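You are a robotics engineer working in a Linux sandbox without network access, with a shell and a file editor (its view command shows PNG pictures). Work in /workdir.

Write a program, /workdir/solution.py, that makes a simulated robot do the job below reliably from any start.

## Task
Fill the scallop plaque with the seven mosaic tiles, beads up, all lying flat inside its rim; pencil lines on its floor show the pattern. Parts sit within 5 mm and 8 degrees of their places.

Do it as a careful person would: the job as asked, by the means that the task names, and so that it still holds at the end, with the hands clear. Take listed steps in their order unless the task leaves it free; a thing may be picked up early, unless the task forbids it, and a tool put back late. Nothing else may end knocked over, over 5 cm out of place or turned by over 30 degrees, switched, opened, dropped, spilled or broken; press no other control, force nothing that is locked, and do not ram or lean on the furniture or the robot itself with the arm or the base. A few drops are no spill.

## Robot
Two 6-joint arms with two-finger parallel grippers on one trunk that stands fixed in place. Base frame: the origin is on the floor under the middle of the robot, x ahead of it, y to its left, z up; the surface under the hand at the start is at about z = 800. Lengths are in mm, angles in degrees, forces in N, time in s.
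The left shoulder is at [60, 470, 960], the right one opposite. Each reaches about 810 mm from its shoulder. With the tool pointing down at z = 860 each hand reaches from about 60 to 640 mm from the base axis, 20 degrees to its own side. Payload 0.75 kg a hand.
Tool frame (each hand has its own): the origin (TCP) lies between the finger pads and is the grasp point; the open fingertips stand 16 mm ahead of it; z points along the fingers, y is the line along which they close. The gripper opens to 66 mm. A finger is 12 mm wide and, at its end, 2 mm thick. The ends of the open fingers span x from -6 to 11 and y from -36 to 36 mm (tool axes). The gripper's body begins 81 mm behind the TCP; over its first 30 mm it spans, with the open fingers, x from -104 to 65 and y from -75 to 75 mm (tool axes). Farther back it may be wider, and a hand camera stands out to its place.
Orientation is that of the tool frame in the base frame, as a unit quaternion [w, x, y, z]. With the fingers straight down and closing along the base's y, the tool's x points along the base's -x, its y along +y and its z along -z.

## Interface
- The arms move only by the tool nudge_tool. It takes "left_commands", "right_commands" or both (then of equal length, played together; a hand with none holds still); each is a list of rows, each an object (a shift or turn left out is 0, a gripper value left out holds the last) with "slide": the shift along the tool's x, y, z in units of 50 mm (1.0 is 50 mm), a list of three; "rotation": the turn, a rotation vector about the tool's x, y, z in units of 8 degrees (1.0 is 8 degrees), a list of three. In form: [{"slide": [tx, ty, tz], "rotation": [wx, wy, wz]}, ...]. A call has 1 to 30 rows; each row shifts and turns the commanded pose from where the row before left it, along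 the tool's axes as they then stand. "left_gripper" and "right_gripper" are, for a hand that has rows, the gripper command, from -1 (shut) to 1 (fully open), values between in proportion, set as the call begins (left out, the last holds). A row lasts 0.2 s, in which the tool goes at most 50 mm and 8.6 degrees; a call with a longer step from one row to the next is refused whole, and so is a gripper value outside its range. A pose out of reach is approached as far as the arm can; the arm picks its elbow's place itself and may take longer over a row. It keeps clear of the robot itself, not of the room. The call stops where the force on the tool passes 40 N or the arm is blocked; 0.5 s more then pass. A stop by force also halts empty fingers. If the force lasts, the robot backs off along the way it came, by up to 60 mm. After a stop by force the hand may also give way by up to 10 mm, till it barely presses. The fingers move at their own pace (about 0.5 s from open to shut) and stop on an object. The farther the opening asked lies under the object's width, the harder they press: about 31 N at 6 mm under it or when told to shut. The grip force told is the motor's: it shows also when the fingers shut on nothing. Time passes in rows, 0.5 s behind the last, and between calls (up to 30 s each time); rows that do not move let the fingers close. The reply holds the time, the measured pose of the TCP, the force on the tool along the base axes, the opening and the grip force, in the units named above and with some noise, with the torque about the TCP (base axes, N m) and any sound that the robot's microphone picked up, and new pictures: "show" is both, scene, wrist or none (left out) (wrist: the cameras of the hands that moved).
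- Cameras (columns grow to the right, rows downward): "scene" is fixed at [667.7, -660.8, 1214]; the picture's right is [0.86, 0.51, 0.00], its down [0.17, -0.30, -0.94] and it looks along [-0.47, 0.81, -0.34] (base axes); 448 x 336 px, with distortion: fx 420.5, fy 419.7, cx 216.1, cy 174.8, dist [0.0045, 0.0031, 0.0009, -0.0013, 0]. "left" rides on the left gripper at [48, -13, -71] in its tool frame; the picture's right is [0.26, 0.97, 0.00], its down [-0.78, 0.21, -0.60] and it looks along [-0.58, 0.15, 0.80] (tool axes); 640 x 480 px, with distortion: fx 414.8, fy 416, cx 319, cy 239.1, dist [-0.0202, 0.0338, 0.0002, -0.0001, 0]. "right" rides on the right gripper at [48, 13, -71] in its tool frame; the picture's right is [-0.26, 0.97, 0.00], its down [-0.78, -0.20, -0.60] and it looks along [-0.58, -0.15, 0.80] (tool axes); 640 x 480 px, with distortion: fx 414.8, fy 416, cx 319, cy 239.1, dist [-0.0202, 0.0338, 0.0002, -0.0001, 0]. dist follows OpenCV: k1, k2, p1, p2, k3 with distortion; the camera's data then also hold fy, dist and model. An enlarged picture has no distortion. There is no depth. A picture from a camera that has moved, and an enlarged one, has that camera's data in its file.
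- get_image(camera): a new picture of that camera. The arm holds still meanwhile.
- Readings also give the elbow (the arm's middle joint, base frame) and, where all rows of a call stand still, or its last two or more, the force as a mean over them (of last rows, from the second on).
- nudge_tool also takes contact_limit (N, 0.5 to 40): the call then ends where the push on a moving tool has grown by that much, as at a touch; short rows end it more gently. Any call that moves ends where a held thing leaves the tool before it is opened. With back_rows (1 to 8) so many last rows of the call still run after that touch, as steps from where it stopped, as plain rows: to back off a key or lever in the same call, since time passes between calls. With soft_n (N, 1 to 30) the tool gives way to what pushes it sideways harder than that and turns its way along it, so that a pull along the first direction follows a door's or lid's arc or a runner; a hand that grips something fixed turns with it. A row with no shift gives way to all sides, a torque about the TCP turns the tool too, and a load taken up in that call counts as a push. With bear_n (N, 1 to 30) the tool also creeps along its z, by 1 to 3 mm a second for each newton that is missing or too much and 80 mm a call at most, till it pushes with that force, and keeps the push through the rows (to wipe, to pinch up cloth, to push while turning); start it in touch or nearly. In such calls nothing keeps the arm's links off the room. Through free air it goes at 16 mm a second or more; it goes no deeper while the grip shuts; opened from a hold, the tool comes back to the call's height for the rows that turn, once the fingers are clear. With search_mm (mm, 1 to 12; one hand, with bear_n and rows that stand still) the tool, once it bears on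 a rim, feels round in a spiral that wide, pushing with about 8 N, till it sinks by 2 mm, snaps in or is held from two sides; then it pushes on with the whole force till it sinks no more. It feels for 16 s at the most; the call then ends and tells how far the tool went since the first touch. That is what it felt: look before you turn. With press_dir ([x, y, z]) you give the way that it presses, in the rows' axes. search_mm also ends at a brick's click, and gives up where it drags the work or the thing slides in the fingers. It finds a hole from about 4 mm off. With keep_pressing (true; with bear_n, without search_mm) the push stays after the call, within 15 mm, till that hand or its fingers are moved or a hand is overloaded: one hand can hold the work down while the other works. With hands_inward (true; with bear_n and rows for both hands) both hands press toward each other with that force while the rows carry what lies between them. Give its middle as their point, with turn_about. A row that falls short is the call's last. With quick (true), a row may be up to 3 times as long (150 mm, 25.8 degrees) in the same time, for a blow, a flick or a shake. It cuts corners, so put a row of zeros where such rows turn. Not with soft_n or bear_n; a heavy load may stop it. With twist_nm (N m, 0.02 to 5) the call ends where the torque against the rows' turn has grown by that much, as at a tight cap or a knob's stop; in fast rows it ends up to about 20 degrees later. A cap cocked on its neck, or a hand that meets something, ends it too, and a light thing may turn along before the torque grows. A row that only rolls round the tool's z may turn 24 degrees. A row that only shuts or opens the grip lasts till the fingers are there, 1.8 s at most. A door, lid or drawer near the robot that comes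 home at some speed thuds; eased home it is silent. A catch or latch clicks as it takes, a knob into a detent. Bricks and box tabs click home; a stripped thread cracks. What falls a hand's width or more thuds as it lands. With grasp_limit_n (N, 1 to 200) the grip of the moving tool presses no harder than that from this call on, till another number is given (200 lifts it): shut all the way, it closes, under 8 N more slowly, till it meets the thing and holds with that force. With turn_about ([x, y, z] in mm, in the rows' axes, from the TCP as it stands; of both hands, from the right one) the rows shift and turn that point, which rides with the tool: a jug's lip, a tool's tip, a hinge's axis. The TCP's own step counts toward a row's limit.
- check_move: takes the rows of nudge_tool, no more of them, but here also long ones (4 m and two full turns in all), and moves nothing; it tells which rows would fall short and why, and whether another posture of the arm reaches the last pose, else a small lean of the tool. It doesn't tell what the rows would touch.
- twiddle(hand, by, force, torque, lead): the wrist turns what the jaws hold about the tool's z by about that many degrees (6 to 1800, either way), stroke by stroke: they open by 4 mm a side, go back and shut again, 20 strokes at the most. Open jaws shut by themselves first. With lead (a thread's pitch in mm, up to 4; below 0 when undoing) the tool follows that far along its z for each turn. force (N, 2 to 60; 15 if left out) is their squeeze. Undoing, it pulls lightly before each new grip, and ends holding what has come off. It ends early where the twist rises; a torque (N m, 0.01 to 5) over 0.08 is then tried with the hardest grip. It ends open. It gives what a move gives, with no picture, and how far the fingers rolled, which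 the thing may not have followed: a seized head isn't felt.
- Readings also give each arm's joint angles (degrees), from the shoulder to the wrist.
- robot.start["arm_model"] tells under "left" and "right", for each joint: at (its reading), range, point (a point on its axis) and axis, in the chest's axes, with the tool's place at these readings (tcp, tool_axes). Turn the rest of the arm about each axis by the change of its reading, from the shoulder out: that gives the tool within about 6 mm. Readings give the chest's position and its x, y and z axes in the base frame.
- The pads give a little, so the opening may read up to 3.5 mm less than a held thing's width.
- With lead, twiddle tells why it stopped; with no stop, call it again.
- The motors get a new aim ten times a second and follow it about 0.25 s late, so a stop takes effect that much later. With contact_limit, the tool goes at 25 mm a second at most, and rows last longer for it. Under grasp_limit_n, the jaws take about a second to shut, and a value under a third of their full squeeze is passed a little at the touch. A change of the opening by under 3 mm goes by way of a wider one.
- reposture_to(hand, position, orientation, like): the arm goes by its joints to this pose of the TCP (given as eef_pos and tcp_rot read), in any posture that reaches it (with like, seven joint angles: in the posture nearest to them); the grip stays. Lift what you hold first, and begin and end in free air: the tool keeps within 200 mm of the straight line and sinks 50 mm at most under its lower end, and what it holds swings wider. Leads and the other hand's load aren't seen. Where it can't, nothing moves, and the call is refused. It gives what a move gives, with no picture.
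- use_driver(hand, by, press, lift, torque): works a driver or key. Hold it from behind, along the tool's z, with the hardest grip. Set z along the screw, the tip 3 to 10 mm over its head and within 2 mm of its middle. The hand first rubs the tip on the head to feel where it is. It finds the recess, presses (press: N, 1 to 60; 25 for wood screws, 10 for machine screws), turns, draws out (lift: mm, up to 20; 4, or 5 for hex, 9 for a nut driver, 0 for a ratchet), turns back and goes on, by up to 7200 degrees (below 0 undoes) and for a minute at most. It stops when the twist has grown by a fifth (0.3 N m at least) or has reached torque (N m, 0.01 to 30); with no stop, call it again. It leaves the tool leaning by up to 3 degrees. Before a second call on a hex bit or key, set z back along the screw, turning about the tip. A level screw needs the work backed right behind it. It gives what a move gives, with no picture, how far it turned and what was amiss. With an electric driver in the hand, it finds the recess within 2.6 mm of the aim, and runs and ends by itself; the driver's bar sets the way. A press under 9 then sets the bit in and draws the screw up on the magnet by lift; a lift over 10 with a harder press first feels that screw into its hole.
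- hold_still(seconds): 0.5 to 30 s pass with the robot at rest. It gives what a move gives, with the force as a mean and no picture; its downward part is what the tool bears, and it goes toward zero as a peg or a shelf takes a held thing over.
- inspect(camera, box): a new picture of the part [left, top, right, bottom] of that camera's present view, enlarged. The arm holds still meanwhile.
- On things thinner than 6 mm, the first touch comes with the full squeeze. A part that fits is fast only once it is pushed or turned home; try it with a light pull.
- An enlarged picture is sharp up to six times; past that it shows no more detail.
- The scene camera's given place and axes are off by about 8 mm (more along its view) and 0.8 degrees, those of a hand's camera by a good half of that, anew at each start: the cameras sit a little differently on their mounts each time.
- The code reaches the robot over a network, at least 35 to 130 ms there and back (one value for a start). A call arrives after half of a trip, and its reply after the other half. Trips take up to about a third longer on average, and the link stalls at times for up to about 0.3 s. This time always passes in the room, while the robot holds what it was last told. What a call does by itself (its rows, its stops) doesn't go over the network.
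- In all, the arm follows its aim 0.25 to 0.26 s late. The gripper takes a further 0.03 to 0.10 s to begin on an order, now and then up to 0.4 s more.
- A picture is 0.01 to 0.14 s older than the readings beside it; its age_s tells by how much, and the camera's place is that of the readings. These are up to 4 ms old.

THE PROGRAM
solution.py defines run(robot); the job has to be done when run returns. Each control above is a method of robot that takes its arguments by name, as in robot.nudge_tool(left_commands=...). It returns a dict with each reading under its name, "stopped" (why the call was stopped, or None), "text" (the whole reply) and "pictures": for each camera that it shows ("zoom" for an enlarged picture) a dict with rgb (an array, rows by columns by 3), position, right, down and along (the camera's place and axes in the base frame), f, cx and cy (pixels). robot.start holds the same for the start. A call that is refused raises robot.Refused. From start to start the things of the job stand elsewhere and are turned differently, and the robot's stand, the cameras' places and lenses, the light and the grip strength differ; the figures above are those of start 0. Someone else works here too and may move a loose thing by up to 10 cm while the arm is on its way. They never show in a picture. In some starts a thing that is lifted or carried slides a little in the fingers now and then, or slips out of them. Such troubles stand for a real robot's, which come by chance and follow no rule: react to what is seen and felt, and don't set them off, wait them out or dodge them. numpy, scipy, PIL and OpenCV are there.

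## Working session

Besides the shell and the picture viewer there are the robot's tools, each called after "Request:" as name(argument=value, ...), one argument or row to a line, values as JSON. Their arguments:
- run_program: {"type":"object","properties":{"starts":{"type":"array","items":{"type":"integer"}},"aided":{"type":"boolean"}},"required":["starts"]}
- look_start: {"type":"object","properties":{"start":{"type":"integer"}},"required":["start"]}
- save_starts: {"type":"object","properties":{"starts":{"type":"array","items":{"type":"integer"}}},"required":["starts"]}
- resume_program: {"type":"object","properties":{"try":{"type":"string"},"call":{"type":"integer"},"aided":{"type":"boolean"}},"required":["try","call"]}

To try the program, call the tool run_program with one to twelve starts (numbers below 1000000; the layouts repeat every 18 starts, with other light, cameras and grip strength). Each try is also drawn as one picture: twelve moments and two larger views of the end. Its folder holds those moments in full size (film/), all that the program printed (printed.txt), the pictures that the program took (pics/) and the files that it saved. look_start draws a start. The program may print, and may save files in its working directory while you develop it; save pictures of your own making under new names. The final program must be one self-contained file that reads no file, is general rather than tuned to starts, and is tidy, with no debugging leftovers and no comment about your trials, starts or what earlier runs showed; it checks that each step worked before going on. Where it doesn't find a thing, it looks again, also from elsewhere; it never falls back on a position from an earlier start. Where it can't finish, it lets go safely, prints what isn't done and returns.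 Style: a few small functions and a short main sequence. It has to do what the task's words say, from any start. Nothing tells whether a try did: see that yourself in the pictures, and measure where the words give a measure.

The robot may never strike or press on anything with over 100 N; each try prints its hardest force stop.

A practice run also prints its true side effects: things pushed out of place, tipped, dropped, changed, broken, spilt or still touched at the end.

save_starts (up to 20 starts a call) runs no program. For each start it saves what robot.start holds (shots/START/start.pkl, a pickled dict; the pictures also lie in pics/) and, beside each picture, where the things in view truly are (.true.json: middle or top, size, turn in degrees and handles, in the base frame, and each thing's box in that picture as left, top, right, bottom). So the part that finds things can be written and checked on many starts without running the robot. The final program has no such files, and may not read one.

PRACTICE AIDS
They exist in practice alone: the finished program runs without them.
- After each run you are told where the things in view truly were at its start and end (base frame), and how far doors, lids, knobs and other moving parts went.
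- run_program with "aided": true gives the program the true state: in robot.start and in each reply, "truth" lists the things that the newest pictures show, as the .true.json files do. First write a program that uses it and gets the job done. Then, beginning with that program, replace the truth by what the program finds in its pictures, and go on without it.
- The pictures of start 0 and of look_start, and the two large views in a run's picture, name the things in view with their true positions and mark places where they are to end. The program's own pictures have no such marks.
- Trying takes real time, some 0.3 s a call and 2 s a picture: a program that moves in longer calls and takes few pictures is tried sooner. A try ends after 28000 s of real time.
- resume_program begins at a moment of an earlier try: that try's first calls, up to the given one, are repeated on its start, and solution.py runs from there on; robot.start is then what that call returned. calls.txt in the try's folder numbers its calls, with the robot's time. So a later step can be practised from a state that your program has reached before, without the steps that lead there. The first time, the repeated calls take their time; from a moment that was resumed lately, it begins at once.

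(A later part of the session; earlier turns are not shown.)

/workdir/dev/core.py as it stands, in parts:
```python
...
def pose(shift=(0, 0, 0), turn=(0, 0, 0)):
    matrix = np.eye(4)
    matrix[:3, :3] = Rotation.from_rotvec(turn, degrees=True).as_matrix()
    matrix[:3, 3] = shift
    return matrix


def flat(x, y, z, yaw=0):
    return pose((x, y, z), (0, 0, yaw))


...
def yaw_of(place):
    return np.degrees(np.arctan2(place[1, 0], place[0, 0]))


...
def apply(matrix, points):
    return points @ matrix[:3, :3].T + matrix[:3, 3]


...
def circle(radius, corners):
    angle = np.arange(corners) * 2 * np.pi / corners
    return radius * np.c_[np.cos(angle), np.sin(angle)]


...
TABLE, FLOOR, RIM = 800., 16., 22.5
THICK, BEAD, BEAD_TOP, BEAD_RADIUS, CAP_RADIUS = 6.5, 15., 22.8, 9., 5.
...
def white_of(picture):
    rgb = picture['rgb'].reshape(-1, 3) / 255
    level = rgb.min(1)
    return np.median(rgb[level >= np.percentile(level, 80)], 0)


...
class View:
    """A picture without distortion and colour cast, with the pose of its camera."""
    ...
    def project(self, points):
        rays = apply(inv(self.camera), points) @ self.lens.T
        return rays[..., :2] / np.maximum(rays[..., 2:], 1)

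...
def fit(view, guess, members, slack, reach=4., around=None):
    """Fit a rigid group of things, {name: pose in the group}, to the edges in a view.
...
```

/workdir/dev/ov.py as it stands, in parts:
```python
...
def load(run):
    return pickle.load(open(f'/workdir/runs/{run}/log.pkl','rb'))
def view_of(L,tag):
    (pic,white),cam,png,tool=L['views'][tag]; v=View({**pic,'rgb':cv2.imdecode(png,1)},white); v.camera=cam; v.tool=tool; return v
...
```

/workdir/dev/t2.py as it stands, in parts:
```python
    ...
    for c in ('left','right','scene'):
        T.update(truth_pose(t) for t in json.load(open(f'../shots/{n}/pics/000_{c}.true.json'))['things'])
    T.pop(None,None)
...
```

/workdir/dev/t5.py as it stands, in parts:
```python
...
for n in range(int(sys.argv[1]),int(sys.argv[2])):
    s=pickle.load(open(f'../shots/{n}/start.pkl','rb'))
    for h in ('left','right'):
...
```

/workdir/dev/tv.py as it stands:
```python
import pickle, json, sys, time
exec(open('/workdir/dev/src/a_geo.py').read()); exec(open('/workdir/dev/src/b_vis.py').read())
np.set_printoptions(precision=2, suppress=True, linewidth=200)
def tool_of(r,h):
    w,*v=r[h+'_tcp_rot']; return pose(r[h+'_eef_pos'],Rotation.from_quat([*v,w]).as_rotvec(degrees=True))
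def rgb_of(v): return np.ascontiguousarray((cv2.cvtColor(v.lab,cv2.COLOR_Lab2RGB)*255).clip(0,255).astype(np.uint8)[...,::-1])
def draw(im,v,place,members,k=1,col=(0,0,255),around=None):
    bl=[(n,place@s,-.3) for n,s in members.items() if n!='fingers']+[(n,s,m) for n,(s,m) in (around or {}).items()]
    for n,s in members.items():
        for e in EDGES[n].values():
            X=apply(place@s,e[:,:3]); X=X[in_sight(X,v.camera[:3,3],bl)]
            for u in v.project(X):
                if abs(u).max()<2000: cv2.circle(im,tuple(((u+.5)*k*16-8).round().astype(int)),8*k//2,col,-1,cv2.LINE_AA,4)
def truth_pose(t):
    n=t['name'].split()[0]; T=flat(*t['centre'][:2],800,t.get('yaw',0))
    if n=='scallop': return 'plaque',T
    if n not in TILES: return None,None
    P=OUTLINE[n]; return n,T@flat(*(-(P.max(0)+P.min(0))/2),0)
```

View /workdir/dev/v.png

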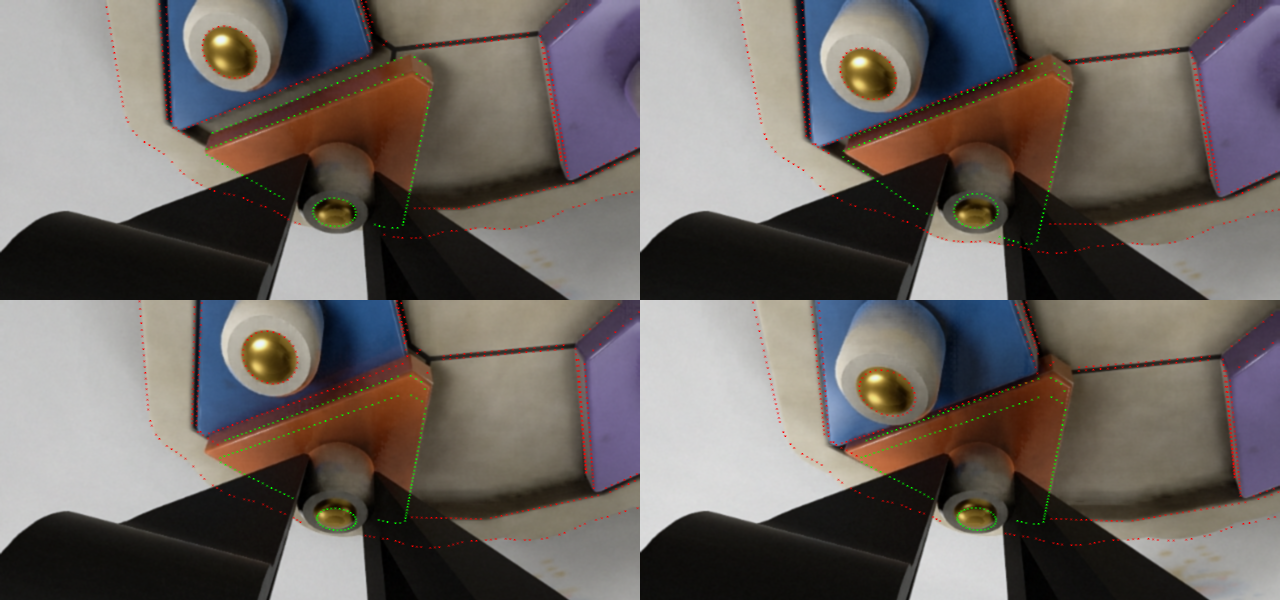

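```bash
cd /workdir/dev; cat > h1.py <<'E'
from ov import *
def fit_held2(view, tool, name, held, reach, around=None, k=1):
    x, _, z = apply(held, np.array([0, 0, BEAD]))
    pivot = pose((x, 0, z), (0, np.degrees(np.arctan2(held[0, 2], held[2, 2])), 0))
    seat = flat(0, 0, -BEAD, yaw_of(inv(pivot) @ held))
    place, share, n = fit(view, tool @ pivot, {name: seat}, np.array((1, .3, 1, .2, 1, 2)) * reach*k, reach, around)
    return inv(tool) @ place @ seat, share, n
def hs(h): return np.r_[apply(h,np.array([0,0,16.5]))[::2], np.degrees(np.arctan2(h[0,2],-h[2,2])), np.degrees(np.arctan2(h[1,0],-h[0,0]))]
for run in sys.argv[1:]:
    L=load(run); seq={}
    for t,fn,guess,members,slack,reach,around,r in L['fits']:
        if 'plaque' in members and around and t[0]<560:
            if t not in seq or r[1]>seq[t][0][1]: seq[t]=(r,members,around)
    last=-9
    for t,(r,members,around) in seq.items():
        v=view_of(L,t); (name,(tile,_)),=around.items(); old=inv(v.tool)@tile; h=(inv(r[0])@tile)[2,3]-FLOOR
        if t[0]-last>3 or h>25: H=[old]*3; ref=old; print(run,name) if t[0]-last>3 else 0
        last=t[0]
        if h>25: continue
        out=[]
        for i,(m,reach) in enumerate(((0,1.5),(2,1.5),(2,1.))):
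            H[i],s,n=fit_held2(v,v.tool,name,H[i],reach,{o:(r[0]@p,m) for o,p in members.items()})
            out.append('%s %.2f %d'%((hs(H[i])-hs(ref)).round(1),s,n))
        if h<10: print(t[0],'%4.1f'%h,(hs(old)-hs(ref)).round(1),*out,sep=' | ')
E
python3 h1.py 013_start3 013_start0 013_start9 | cut -c1-200
```

```text
013_start3 yellow
109 |  5.4 | [ 0.1 -0.3 -0.   0. ] | [ 0.1 -0.3 -0.   0. ] 0.67 81 | [ 0.1 -0.3 -0.   0. ] 0.67 81 | [ 0.1 -0.3 -0.1 -0. ] 0.67 81
111 |  8.9 | [ 0.1 -0.2 -0.1  0.1] | [ 0.1 -0.2 -0.1  0.1] 0.68 83 | [ 0.1 -0.2 -0.1  0.1] 0.68 83 | [ 0.1 -0.3 -0.1  0.1] 0.68 83
113 |  0.4 | [ 0.1 -0.2 -0.1  0. ] | [ 0.1 -0.2 -0.1  0. ] 0.68 82 | [ 0.1 -0.2 -0.1  0. ] 0.68 82 | [ 0.1 -0.3 -0.1  0. ] 0.68 82
115 |  0.3 | [ 0.1 -0.2 -0.3  0.1] | [ 0.1 -0.2 -0.3  0.1] 0.66 85 | [ 0.1 -0.2 -0.3  0.1] 0.66 85 | [ 0.1 -0.3 -0.3  0.1] 0.65 85
117 |  0.4 | [ 0.  -0.3 -0.6  0. ] | [ 0.  -0.3 -0.6  0. ] 0.68 82 | [ 0.  -0.3 -0.6  0. ] 0.68 82 | [ 0.1 -0.3 -0.5 -0.1] 0.68 82
119 |  0.3 | [ 0.  -0.3 -0.8  0. ] | [ 0.  -0.3 -0.8  0. ] 0.69 91 | [ 0.  -0.3 -0.8  0. ] 0.69 91 | [ 0.1 -0.3 -0.8 -0. ] 0.69 91
013_start3 teal
227 |  9.2 | [ 0.1 -0.2  0.2  0. ] | [ 0.1 -0.2  0.2  0. ] 0.81 101 | [ 0.1 -0.2  0.2  0. ] 0.81 101 | [ 0.1 -0.3  0.2 -0. ] 0.81 100
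231 |  6.8 | [ 0.1 -0.2  0.1  0. ] | [ 0.1 -0.2  0.1  0. ] 0.81 99 | [ 0.1 -0.2  0.1  0. ] 0.81 99 | [ 0.1 -0.3  0.2 -0. ] 0.81 99
233 |  3.6 | [ 0.2 -0.3  0.2  0.1] | [ 0.2 -0.3  0.2  0.1] 0.82 98 | [ 0.2 -0.3  0.2  0.1] 0.82 98 | [ 0.2 -0.4  0.2  0. ] 0.82 99
235 |  0.4 | [ 0.3 -0.6  0.1  0. ] | [ 0.3 -0.6  0.1  0. ] 0.81 100 | [ 0.3 -0.6  0.1 -0. ] 0.80 87 | [ 0.3 -0.6  0.1 -0.1] 0.79 88
237 |  2.3 | [ 0.2 -0.3  0.1 -0.1] | [ 0.2 -0.3  0.1 -0.1] 0.82 103 | [ 0.2 -0.3  0.1 -0.1] 0.82 103 | [ 0.2 -0.4  0.1 -0.1] 0.82 103
013_start3 blue
273 |  9.5 | [-0.6  0.3 -2.7 -0.3] | [-0.6  0.3 -2.7 -0.3] 0.73 90 | [-0.6  0.3 -2.7 -0.3] 0.73 90 | [-0.4  0.3 -1.3 -0.2] 0.71 90
275 |  5.9 | [-0.7  0.4 -3.1 -0.4] | [-0.7  0.4 -3.1 -0.4] 0.73 91 | [-0.7  0.4 -3.1 -0.4] 0.73 91 | [-0.4  0.3 -1.5 -0.3] 0.71 90
277 |  3.6 | [-0.8  0.6 -3.4 -0.4] | [-0.8  0.6 -3.4 -0.4] 0.72 88 | [-0.8  0.6 -3.4 -0.4] 0.72 88 | [-0.5  0.4 -1.8 -0.3] 0.69 87
279 |  1.7 | [-0.8  0.6 -3.6 -0.5] | [-0.8  0.6 -3.6 -0.5] 0.73 83 | [-0.8  0.6 -3.6 -0.5] 0.73 82 | [-0.4  0.4 -2.  -0.3] 0.70 78
281 |  1.6 | [-0.8  0.7 -4.  -0.6] | [-0.8  0.7 -4.  -0.6] 0.71 84 | [-0.8  0.7 -4.  -0.6] 0.71 83 | [-0.5  0.5 -2.2 -0.4] 0.68 79
013_start3 purple
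354 | 10.0 | [ 0.1 -0.3  0.2  0. ] | [ 0.1 -0.3  0.2  0. ] 0.80 82 | [ 0.1 -0.3  0.2  0. ] 0.80 82 | [ 0.1 -0.3  0.2  0. ] 0.80 82
356 |  4.6 | [ 0.3 -0.7  0.4  0.3] | [ 0.3 -0.7  0.4  0.3] 0.78 75 | [ 0.3 -0.7  0.4  0.3] 0.78 75 | [ 0.3 -0.6  0.3  0.3] 0.78 75
358 |  3.6 | [ 0.4 -0.9  0.6  0.4] | [ 0.4 -0.9  0.6  0.4] 0.79 74 | [ 0.4 -0.9  0.6  0.4] 0.79 74 | [ 0.4 -0.9  0.5  0.3] 0.79 74
360 |  0.1 | [ 0.3 -0.7  0.6 -0.1] | [ 0.3 -0.7  0.6 -0.1] 0.78 82 | [ 0.3 -0.7  0.6 -0.1] 0.79 76 | [ 0.3 -0.7  0.5 -0.1] 0.78 76
362 | -0.3 | [ 0.2 -0.5  0.5 -0.1] | [ 0.2 -0.5  0.5 -0.1] 0.79 84 | [ 0.3 -0.6  0.5 -0.1] 0.79 77 | [ 0.3 -0.7  0.5 -0.1] 0.79 77
013_start3 orange
433 |  5.8 | [-0.2  0.1  0.5 -0.3] | [ 0.1 -0.1 -0.  -0.2] 0.65 66 | [ 0.1 -0.1 -0.  -0.2] 0.65 66 | [ 0.1 -0.2 -0.  -0.2] 0.65 66
435 |  9.4 | [ 0.1 -0.1  0.3 -0.2] | [ 0.1 -0.1  0.  -0.1] 0.66 90 | [ 0.1 -0.1  0.  -0.1] 0.66 90 | [ 0.1 -0.1 -0.  -0.1] 0.66 90
437 |  2.4 | [-1.2  1.5  1.6 -1.2] | [ 0.1 -0.1  0.1 -0.2] 0.62 62 | [ 0.1 -0.1  0.1 -0.2] 0.62 62 | [ 0.1 -0.2  0.  -0.2] 0.62 62
439 |  2.8 | [-5.2  6.2 -6.1  0.8] | [-0.1  0.1  0.3 -0.9] 0.53 85 | [ 0.1 -0.1  0.1 -0.5] 0.68 57 | [ 0.1 -0.1  0.  -0.5] 0.68 57
441 | -1.1 | [-5.8  7.3 -5.5  0.2] | [-0.  -0.1  0.2 -0.7] 0.64 63 | [ 0.  -0.2 -0.  -0.6] 0.64 64 | [ 0.1 -0.2 -0.  -0.5] 0.64 64
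013_start3 green
478 |  7.7 | [-0. -0. -0.  0.] | [-0. -0. -0.  0.] 0.82 92 | [-0. -0. -0.  0.] 0.82 92 | [-0.  -0.1 -0.1  0. ] 0.82 92
494 | -0.3 | [ 0.5 -0.9 -0.2  0.3] | [ 0.4 -0.7 -0.4  0.4] 0.79 80 | [-0.  -0.2  0.3 -0.2] 0.73 48 | [-0.  -0.2  0.1 -0.2] 0.72 48
496 |  7.6 | [ 0.1 -0.3 -0.2  0.3] | [ 0.1 -0.3 -0.2  0.3] 0.78 68 | [ 0.1 -0.1  0.   0.2] 0.78 67 | [ 0.1 -0.2 -0.   0.2] 0.77 67
534 |  1.2 | [ 0.2 -0.5  0.1  0.5] | [ 0.2 -0.5  0.1  0.5] 0.82 87 | [-0.  -0.1  0.1  0. ] 0.71 44 | [-0.1 -0.1 -0.  -0. ] 0.71 44
550 |  8.0 | [-0.1  0.  -0.1  0.5] | [-0.1  0.  -0.1  0.5] 0.81 92 | [-0.1  0.  -0.1  0.5] 0.81 92 | [-0.  -0.1 -0.2  0.5] 0.81 92
013_start0 yellow
60 |  9.0 | [-0.   0.1  0.   0. ] | [ 0. -0.  0.  0.] 0.55 104 | [ 0. -0.  0.  0.] 0.55 104 | [ 0. -0. -0. -0.] 0.54 104
62 |  4.5 | [ 0. -0.  0. -0.] | [ 0.  -0.  -0.  -0.1] 0.53 98 | [ 0.  -0.  -0.  -0.1] 0.53 98 | [ 0.  -0.  -0.  -0.1] 0.53 98
64 |  1.9 | [ 0.1 -0.1  0.   0. ] | [ 0.1 -0.1 -0.  -0. ] 0.54 90 | [ 0.1 -0.1 -0.  -0. ] 0.54 90 | [ 0.  -0.1 -0.  -0.1] 0.54 90
66 |  1.8 | [ 0.  -0.1  0.  -0. ] | [ 0.1 -0.1 -0.  -0.1] 0.54 99 | [ 0.1 -0.1 -0.  -0.1] 0.54 99 | [ 0.  -0.1 -0.  -0.1] 0.54 99
68 |  0.3 | [0.1 0.1 1.7 0.2] | [ 0.  -0.1 -0.1 -0. ] 0.54 90 | [ 0.  -0.1 -0.1 -0. ] 0.54 90 | [ 0.  -0.1 -0.1 -0.1] 0.54 90
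013_start0 teal
148 |  9.9 | [ 0.  -0.1 -0.2  0.2] | [ 0.  -0.1 -0.2  0.2] 0.81 102 | [ 0.  -0.1 -0.2  0.2] 0.81 102 | [ 0.  -0.1 -0.2  0.2] 0.81 102
150 |  5.5 | [ 0.1 -0.3  0.2  0.1] | [ 0.1 -0.3  0.2  0.1] 0.80 102 | [ 0.1 -0.3  0.2  0.1] 0.80 102 | [ 0.1 -0.2  0.   0.2] 0.80 102
152 |  3.6 | [ 0.2 -0.6  0.4  0.3] | [ 0.2 -0.6  0.4  0.3] 0.81 102 | [ 0.2 -0.6  0.4  0.3] 0.81 102 | [ 0.1 -0.6  0.2  0.3] 0.81 102
154 |  2.9 | [ 0.1 -0.2  0.   0.3] | [ 0.1 -0.2  0.   0.3] 0.76 101 | [ 0.1 -0.2  0.   0.3] 0.76 101 | [ 0.1 -0.3  0.   0.3] 0.77 99
156 |  0.8 | [ 0.1 -0.2  0.1  0.2] | [ 0.1 -0.2  0.1  0.2] 0.80 102 | [ 0.1 -0.2  0.1  0.2] 0.80 102 | [ 0.1 -0.3  0.   0.2] 0.80 102
013_start0 blue
193 |  4.1 | [ 0.  -0.1  0.2 -0.1] | [ 0.  -0.1  0.2 -0.1] 0.81 88 | [ 0.  -0.1  0.2 -0.1] 0.81 88 | [ 0.  -0.2  0.1 -0.1] 0.81 88
195 |  2.3 | [ 0.  -0.1  0.2  0. ] | [ 0.  -0.1  0.2  0. ] 0.81 83 | [ 0.  -0.1  0.2  0. ] 0.81 83 | [ 0.  -0.2  0.1  0. ] 0.81 83
197 |  1.3 | [-0.  -0.   0.  -0.2] | [-0.  -0.   0.  -0.2] 0.80 91 | [ 0.  -0.1 -0.  -0.2] 0.77 74 | [ 0.  -0.1 -0.  -0.2] 0.77 74
199 |  0.8 | [-0.  -0.  -0.  -0.2] | [-0.  -0.  -0.  -0.2] 0.82 91 | [ 0.  -0.1 -0.1 -0.3] 0.79 74 | [ 0.  -0.1 -0.1 -0.3] 0.79 74
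013_start0 purple
271 |  9.4 | [-0.1  0.1 -0.  -0. ] | [-0.1  0.1 -0.  -0. ] 0.82 94 | [-0.1  0.1 -0.  -0. ] 0.82 94 | [-0.  -0.   0.  -0.1] 0.82 94
273 |  4.4 | [-0.1  0.1 -0.  -0. ] | [-0.1  0.1 -0.  -0. ] 0.79 88 | [-0.1  0.1 -0.  -0. ] 0.79 88 | [-0.  -0.   0.  -0.1] 0.79 88
275 |  1.8 | [ 0.  -0.2  0.6  0. ] | [ 0.  -0.2  0.6  0. ] 0.79 89 | [-0.1  0.1 -0.  -0.1] 0.77 79 | [ 0.  -0.2  0.4 -0.1] 0.78 84
277 |  0.1 | [ 0.1 -0.3  0.6 -0.1] | [ 0.1 -0.3  0.6 -0.1] 0.80 94 | [-0.   0.  -0.1 -0.1] 0.78 84 | [ 0.1 -0.2  0.3 -0.2] 0.78 84
279 |  0.0 | [ 0.  -0.2  0.3 -0.1] | [ 0.  -0.2  0.4 -0.1] 0.78 84 | [-0.   0.  -0.1 -0.1] 0.78 84 | [ 0.1 -0.2  0.3 -0.2] 0.78 84
013_start0 orange
314 |  9.2 | [-0.  -0.   0.3  0.1] | [-0.  -0.   0.3  0.1] 0.82 92 | [-0.  -0.   0.3  0.1] 0.82 92 | [ 0.  -0.1  0.2  0. ] 0.82 92
316 |  4.5 | [-0.  -0.   0.3  0.1] | [-0.  -0.   0.3  0.1] 0.81 92 | [-0.  -0.   0.3  0.1] 0.81 92 | [ 0.  -0.1  0.3  0.1] 0.81 92
318 |  3.3 | [-0.  -0.1  0.4  0.2] | [-0.  -0.1  0.4  0.2] 0.81 92 | [-0.  -0.1  0.4  0.2] 0.81 92 | [ 0.  -0.2  0.4  0.1] 0.80 92
320 |  1.2 | [-0.1  0.1  0.3  0. ] | [-0.1  0.1  0.3  0. ] 0.82 92 | [ 0.1 -0.3  0.3  0.3] 0.79 71 | [ 0.2 -0.4  0.3  0.3] 0.79 71
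322 |  0.9 | [-0.1  0.1  0.3  0. ] | [-0.1  0.1  0.3  0. ] 0.81 92 | [ 0.2 -0.4  0.3  0.3] 0.78 71 | [ 0.2 -0.5  0.3  0.3] 0.78 71
013_start0 green
357 |  7.9 | [ 0.  -0.   0.2  0. ] | [ 0.  -0.   0.2  0. ] 0.79 94 | [ 0.  -0.   0.2  0. ] 0.79 94 | [ 0.  -0.1  0.2  0. ] 0.79 94
359 |  4.2 | [-0.  -0.1  0.2  0. ] | [-0.  -0.1  0.2  0. ] 0.81 110 | [-0.  -0.1  0.2  0. ] 0.81 110 | [ 0.  -0.1  0.2  0. ] 0.81 110
361 |  2.5 | [ 0.  -0.2  0.3  0.1] | [ 0.  -0.2  0.3  0.1] 0.81 111 | [ 0.  -0.2  0.3  0.1] 0.81 111 | [ 0.  -0.2  0.3  0.1] 0.81 111
363 |  0.3 | [ 0.  -0.2  0.4  0.1] | [ 0.  -0.2  0.4  0.1] 0.82 110 | [-0.  -0.2  0.4 -0. ] 0.77 82 | [-0.  -0.2  0.4 -0. ] 0.77 82
365 |  0.4 | [ 0.  -0.2  0.4  0. ] | [ 0.  -0.2  0.4  0. ] 0.80 109 | [-0.  -0.1  0.5 -0.1] 0.76 81 | [-0.  -0.2  0.4 -0.1] 0.76 81
013_start0 pink
400 |  9.2 | [-0.1  0.2 -0.3 -0. ] | [-0.1  0.2 -0.3 -0. ] 0.79 99 | [-0.1  0.2 -0.3 -0. ] 0.79 99 | [-0.1  0.2 -0.3 -0.1] 0.78 99
402 |  5.4 | [-0.2  0.3 -0.3 -0. ] | [-0.2  0.3 -0.3 -0. ] 0.79 97 | [-0.2  0.3 -0.3 -0. ] 0.79 97 | [-0.2  0.2 -0.3 -0.1] 0.79 97
404 |  3.2 | [-0.2  0.2 -0.2 -0.1] | [-0.2  0.2 -0.2 -0.1] 0.76 91 | [-0.2  0.2 -0.2 -0.1] 0.76 91 | [-0.2  0.2 -0.3 -0.2] 0.76 91
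406 |  2.5 | [-0.1 -0.  -0.6 -0.3] | [-0.1 -0.  -0.6 -0.3] 0.78 95 | [-0.1 -0.  -0.6 -0.3] 0.78 95 | [-0.1  0.  -0.5 -0.4] 0.78 95
408 |  0.8 | [-0.  -0.3  0.5 -0.1] | [-0.  -0.3  0.5 -0.1] 0.76 97 | [ 0.2 -0.5 -0.5 -0.2] 0.64 36 | [ 0.2 -0.3 -0.5 -0.4] 0.64 36
013_start9 yellow
94 |  8.5 | [-0.   0.   0.1  0. ] | [-0.   0.   0.1  0. ] 0.70 115 | [-0.   0.   0.1  0. ] 0.70 115 | [ 0. -0.  0. -0.] 0.70 115
96 |  6.2 | [-0.  -0.   0.1  0.1] | [-0.  -0.   0.1  0.1] 0.68 112 | [-0.  -0.   0.1  0.1] 0.68 112 | [ 0.  -0.   0.1  0. ] 0.68 112
98 |  1.5 | [-0.  -0.   0.2  0.1] | [-0.  -0.   0.2  0.1] 0.69 116 | [-0.  -0.   0.2  0.1] 0.69 116 | [ 0.  -0.1  0.1  0. ] 0.69 116
100 |  1.1 | [-0.   0.   0.1  0.1] | [-0.   0.   0.1  0.1] 0.68 112 | [-0.   0.   0.1  0.1] 0.68 112 | [ 0.  -0.   0.1  0. ] 0.68 112
102 |  1.0 | [-0.   0.   0.1  0.1] | [-0.   0.   0.1  0.1] 0.69 116 | [-0.   0.   0.1  0.1] 0.69 116 | [-0.  -0.   0.1  0. ] 0.69 116
013_start9 teal
173 |  8.8 | [-0.   0.1 -0.1 -0. ] | [-0.   0.1 -0.1 -0. ] 0.81 105 | [-0.   0.1 -0.1 -0. ] 0.81 105 | [-0.   0.  -0.2 -0. ] 0.81 105
181 |  9.0 | [-0.   0.1 -0.1 -0.1] | [-0.   0.1 -0.1 -0.1] 0.80 92 | [-0.   0.1 -0.1 -0.1] 0.80 92 | [-0.   0.  -0.2 -0.1] 0.80 92
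183 |  4.5 | [-0.   0.1 -0.2 -0.1] | [-0.   0.1 -0.2 -0.1] 0.79 86 | [-0.   0.1 -0.2 -0.1] 0.79 86 | [-0.   0.  -0.2 -0.1] 0.79 85
185 |  1.9 | [-0.1  0.1 -0.1 -0.1] | [-0.1  0.1 -0.1 -0.1] 0.80 106 | [-0.1  0.1 -0.1 -0.1] 0.80 106 | [-0.1  0.1 -0.1 -0.1] 0.80 106
187 |  1.5 | [ 0.1 -0.  -0.1 -0. ] | [ 0.1 -0.  -0.1 -0. ] 0.81 105 | [ 0.1 -0.  -0.1 -0. ] 0.81 105 | [ 0.1 -0.1 -0.2 -0.1] 0.81 105
189 |  0.8 | [ 0.1 -0.1 -0.2 -0.1] | [ 0.1 -0.1 -0.2 -0.1] 0.81 105 | [ 0.1 -0.1 -0.2 -0.1] 0.81 105 | [ 0.1 -0.1 -0.2 -0.1] 0.81 105
013_start9 blue
224 |  8.6 | [-0.1  0.2 -0.2  0. ] | [-0.1  0.2 -0.2  0. ] 0.80 84 | [-0.1  0.2 -0.2  0. ] 0.80 84 | [-0.   0.1 -0.1 -0. ] 0.80 84
226 |  6.2 | [-0.1  0.1 -0.1  0. ] | [-0.1  0.1 -0.1  0. ] 0.82 84 | [-0.1  0.1 -0.1  0. ] 0.82 84 | [-0.   0.  -0.1 -0. ] 0.82 84
228 |  2.7 | [-0.   0.   0.1  0. ] | [-0.   0.   0.1  0. ] 0.81 84 | [-0.   0.   0.1  0. ] 0.81 84 | [-0. -0.  0. -0.] 0.81 84
230 |  2.1 | [-0.   0.   0.1  0. ] | [-0.   0.   0.1  0. ] 0.77 77 | [-0.   0.   0.1  0. ] 0.77 77 | [ 0.  -0.1  0.1  0. ] 0.78 76
232 |  0.9 | [ 0.   0.  -0.1 -0. ] | [ 0.   0.  -0.1 -0. ] 0.81 84 | [ 0.   0.  -0.1 -0. ] 0.81 84 | [ 0.  -0.1 -0.  -0.1] 0.81 84
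013_start9 purple
267 |  8.3 | [-0.1  0.2 -0.1  0. ] | [-0.1  0.2 -0.1  0. ] 0.81 89 | [-0.1  0.2 -0.1  0. ] 0.81 89 | [-0.1  0.1 -0.1  0. ] 0.81 89
269 |  5.1 | [-0.1  0.2 -0.1 -0. ] | [-0.1  0.2 -0.1 -0. ] 0.81 89 | [-0.1  0.2 -0.1 -0. ] 0.81 89 | [-0.1  0.1 -0.   0. ] 0.81 89
271 |  2.7 | [-0.1  0.1  0.1 -0. ] | [-0.1  0.1  0.1 -0. ] 0.81 89 | [-0.1  0.1  0.1 -0. ] 0.81 89 | [-0.1  0.1  0.1  0. ] 0.81 89
273 |  0.5 | [-0.1  0.2  0.1  0. ] | [-0.1  0.2  0.1  0. ] 0.79 89 | [-0.   0.1  0.  -0. ] 0.75 63 | [-0.  0.  0. -0.] 0.75 63
275 |  0.5 | [-0.1  0.2  0.1 -0. ] | [-0.1  0.2  0.1 -0. ] 0.81 89 | [-0.  0. -0. -0.] 0.76 63 | [-0.  0.  0. -0.] 0.76 63
013_start9 orange
310 |  9.2 | [ 0.1 -0.1  0.2  0.2] | [ 0.1 -0.1  0.2  0.2] 0.73 58 | [ 0.1 -0.1  0.2  0.2] 0.73 58 | [ 0.2 -0.3  0.1  0.3] 0.73 55
312 |  3.7 | [-0.  -0.1  0.4  0. ] | [-0.  -0.1  0.4  0. ] 0.76 68 | [-0.  -0.1  0.4  0. ] 0.76 68 | [ 0.  -0.2  0.3 -0.1] 0.75 69
314 |  2.3 | [ 0.  -0.1  0.5  0.1] | [ 0.  -0.1  0.5  0.1] 0.74 66 | [ 0.  -0.1  0.5  0.1] 0.74 66 | [ 0.1 -0.2  0.4 -0.1] 0.74 66
316 |  1.5 | [-0.1  0.   0.4 -0. ] | [-0.1  0.   0.4 -0. ] 0.77 75 | [ 0.1 -0.2  0.4  0.1] 0.73 58 | [ 0.2 -0.4  0.3  0.2] 0.72 56
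318 |  0.7 | [-0.1  0.   0.4 -0.1] | [-0.1  0.   0.4 -0.1] 0.76 72 | [ 0.2 -0.3  0.3  0.3] 0.71 51 | [ 0.2 -0.4  0.3  0.3] 0.71 51
013_start9 green
353 |  8.1 | [-0.1  0.1 -0.1  0.1] | [-0.1  0.1 -0.1  0.1] 0.83 97 | [-0.1  0.1 -0.1  0.1] 0.83 97 | [-0.1  0.1 -0.1  0.1] 0.82 97
355 |  5.1 | [-0.1  0.1 -0.1  0.1] | [-0.1  0.1 -0.1  0.1] 0.81 95 | [-0.1  0.1 -0.1  0.1] 0.81 95 | [-0.   0.1 -0.1  0.2] 0.81 95
357 |  1.8 | [-0.  -0.2  0.3  0.1] | [-0.  -0.2  0.3  0.1] 0.79 95 | [-0.  -0.2  0.3  0.1] 0.78 88 | [-0.  -0.2  0.2  0.2] 0.78 82
359 |  1.1 | [-0.  -0.1  0.3  0.1] | [-0.  -0.1  0.3  0.1] 0.78 90 | [-0.  -0.1  0.3  0.1] 0.78 90 | [-0.  -0.2  0.2  0.1] 0.78 91
361 |  0.5 | [ 0.  -0.2 -0.1  0.2] | [ 0.  -0.2 -0.1  0.2] 0.80 92 | [ 0.  -0.2  0.   0.2] 0.78 78 | [ 0.1 -0.3  0.1  0.2] 0.78 78
013_start9 pink
396 |  9.7 | [-0.1  0.2 -0.  -0. ] | [-0.1  0.2 -0.  -0. ] 0.77 63 | [-0.1  0.2 -0.  -0. ] 0.77 63 | [-0.1  0.2 -0.1 -0.1] 0.77 62
398 |  4.1 | [-0.2  0.3 -0.1  0. ] | [-0.2  0.3 -0.1  0. ] 0.81 87 | [-0.2  0.3 -0.1  0. ] 0.81 87 | [-0.2  0.3 -0.1 -0. ] 0.81 87
400 |  3.6 | [-0.1  0.2 -0.2  0.1] | [-0.1  0.2 -0.2  0.1] 0.76 61 | [-0.1  0.2 -0.2  0.1] 0.76 61 | [-0.1  0.2 -0.2  0. ] 0.76 61
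402 |  2.7 | [ 0.  -0.  -0.2  0. ] | [ 0.  -0.  -0.2  0. ] 0.75 64 | [ 0.  -0.  -0.2  0. ] 0.75 64 | [-0.   0.  -0.1 -0. ] 0.75 64
404 |  0.3 | [-0.1 -0.1  0.6  0. ] | [-0.1 -0.1  0.6  0. ] 0.69 61 | [ 0.1 -0.4  0.3  0.1] 0.58 23 | [ 0.  -0.2  0.1  0.1] 0.58 24
```

```bash
cd /workdir/dev; cat > tb.py <<'E'
from tv import *
G=np.stack(np.meshgrid(np.arange(0, 900, 4.), np.arange(-800, 800, 4.), [800.]), -1)[:, :, 0]
ims=[]
for n in range(18):
    st=pickle.load(open(f'../shots/{n}/start.pkl','rb')); im=np.zeros(G.shape,np.uint8)
    for c in ('scene','right','left'):
        p=st['pictures'][c]; v=View(p,white_of(p)); px=v.project(G); ok=(px[...,0]>0)&(px[...,1]>0)&(px[...,0]<p['rgb'].shape[1]-1)&(px[...,1]<p['rgb'].shape[0]-1)&(apply(inv(v.camera),G)[...,2]>50)
        w=cv2.remap(rgb_of(v),np.float32(px),None,cv2.INTER_LINEAR)
        if c!='scene': ok&=cv2.remap(np.uint8(v.hidden),np.float32(px),None,cv2.INTER_NEAREST)==0
        im[ok]=w[ok]
    im=np.ascontiguousarray(im[::-1])
    for x in range(0,900,100): cv2.line(im,(x//4,0),(x//4,400),(255,200,0),1) if x in(200,400) else 0
    for y in (-400,0,400): cv2.line(im,(0,(800-y)//4),(10,(800-y)//4),(0,0,255),2)
    T={}
    for c in ('left','right','scene'): T.update(truth_pose(t) for t in json.load(open(f'../shots/{n}/pics/000_{c}.true.json'))['things'])
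    T.pop(None,None)
    for k,p in T.items(): cv2.circle(im,(int(p[0,3]/4),int((800-p[1,3])/4)),3,(0,0,255),-1)
    cv2.putText(im,str(n),(4,20),0,.7,(0,255,255),2); ims.append(im)
cv2.imwrite('v.png',np.vstack([np.hstack(ims[i:i+6]) for i in range(0,18,6)]))
E
python3 tb.py
```

```text
(no output)
```

View /workdir/dev/v.png

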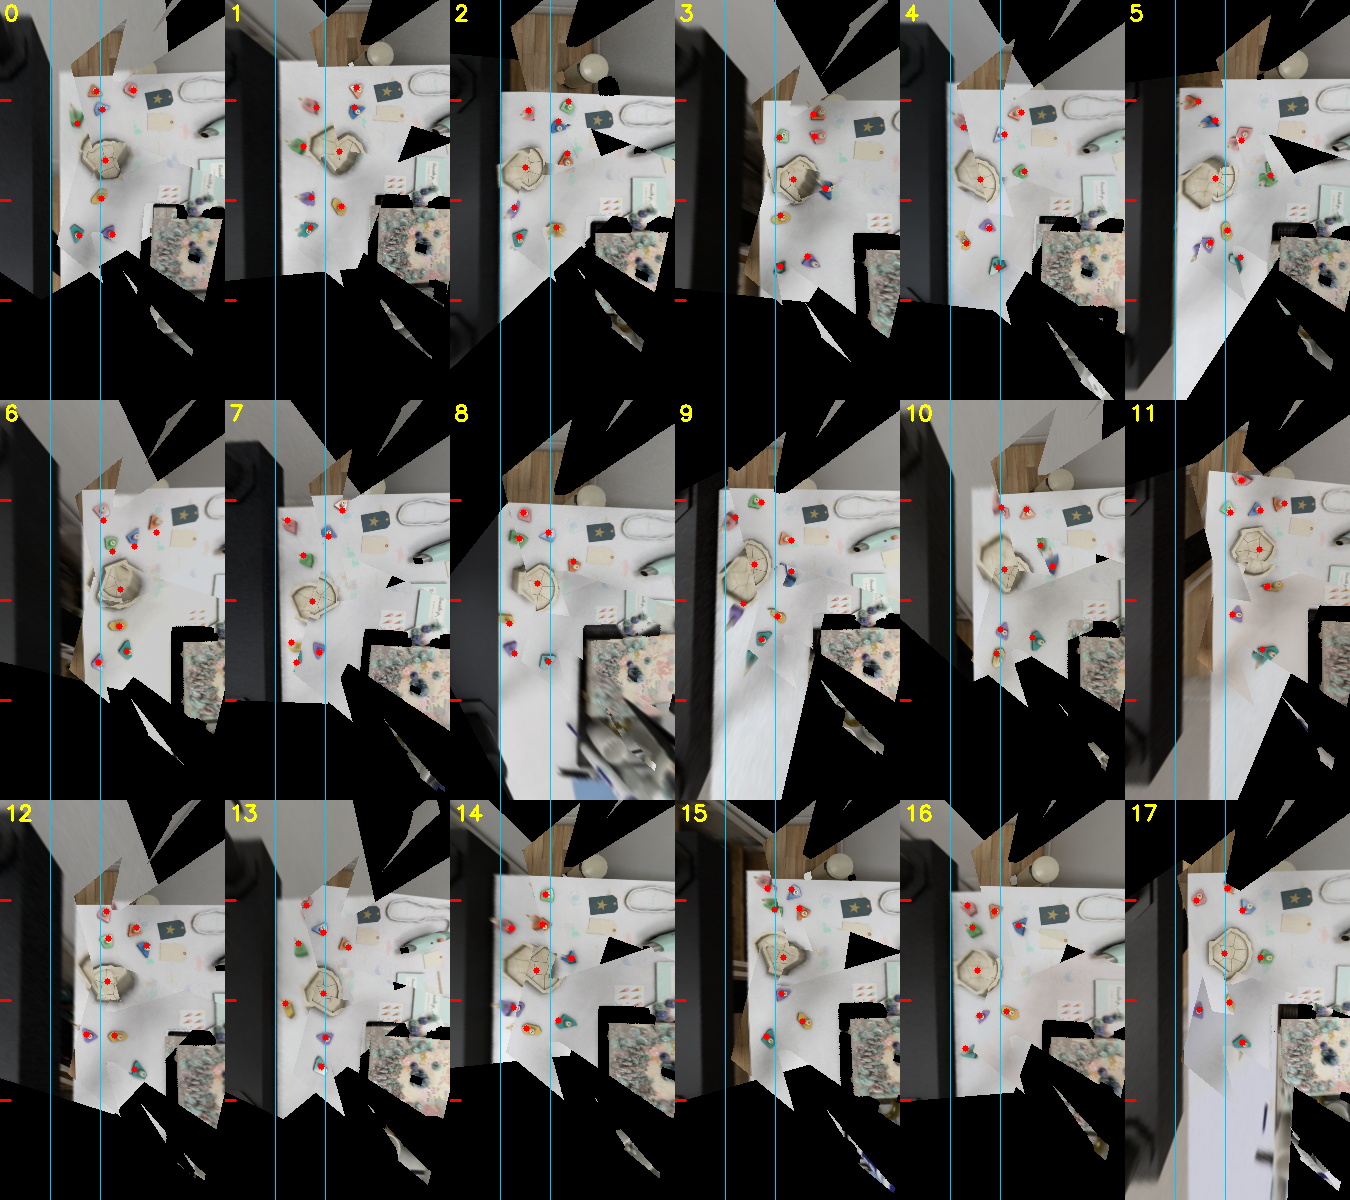

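```bash
cd /workdir/dev; python3 - <<'E'
import json,collections
D=collections.defaultdict(list)
for n in range(18):
    seen={}
    for c in ('left','right','scene'):
        for t in json.load(open(f'../shots/{n}/pics/000_{c}.true.json'))['things']: seen[t['name']]=t
    for k,t in seen.items():
        if 'tile' not in k and 'plaque' not in k: D[k].append((n,t['centre'],t['size'],t['yaw']))
for k,v in D.items(): print(k,len(v),v[0][2],'xmin',min(v,key=lambda r:r[1][0]))
E
python3 - <<'E'
import cv2,numpy as np
ims=[cv2.resize(cv2.imread(f'/workdir/shots/{n}/pics/000_scene.png'),None,fx=1.4,fy=1.4) for n in (2,8,9,17)]
cv2.imwrite('/workdir/dev/v.png',np.vstack([np.hstack(ims[:2]),np.hstack(ims[2:])]))
E
```

```text
Traceback (most recent call last):
  File "<stdin>", line 8, in <module>
KeyError: 'size'
```

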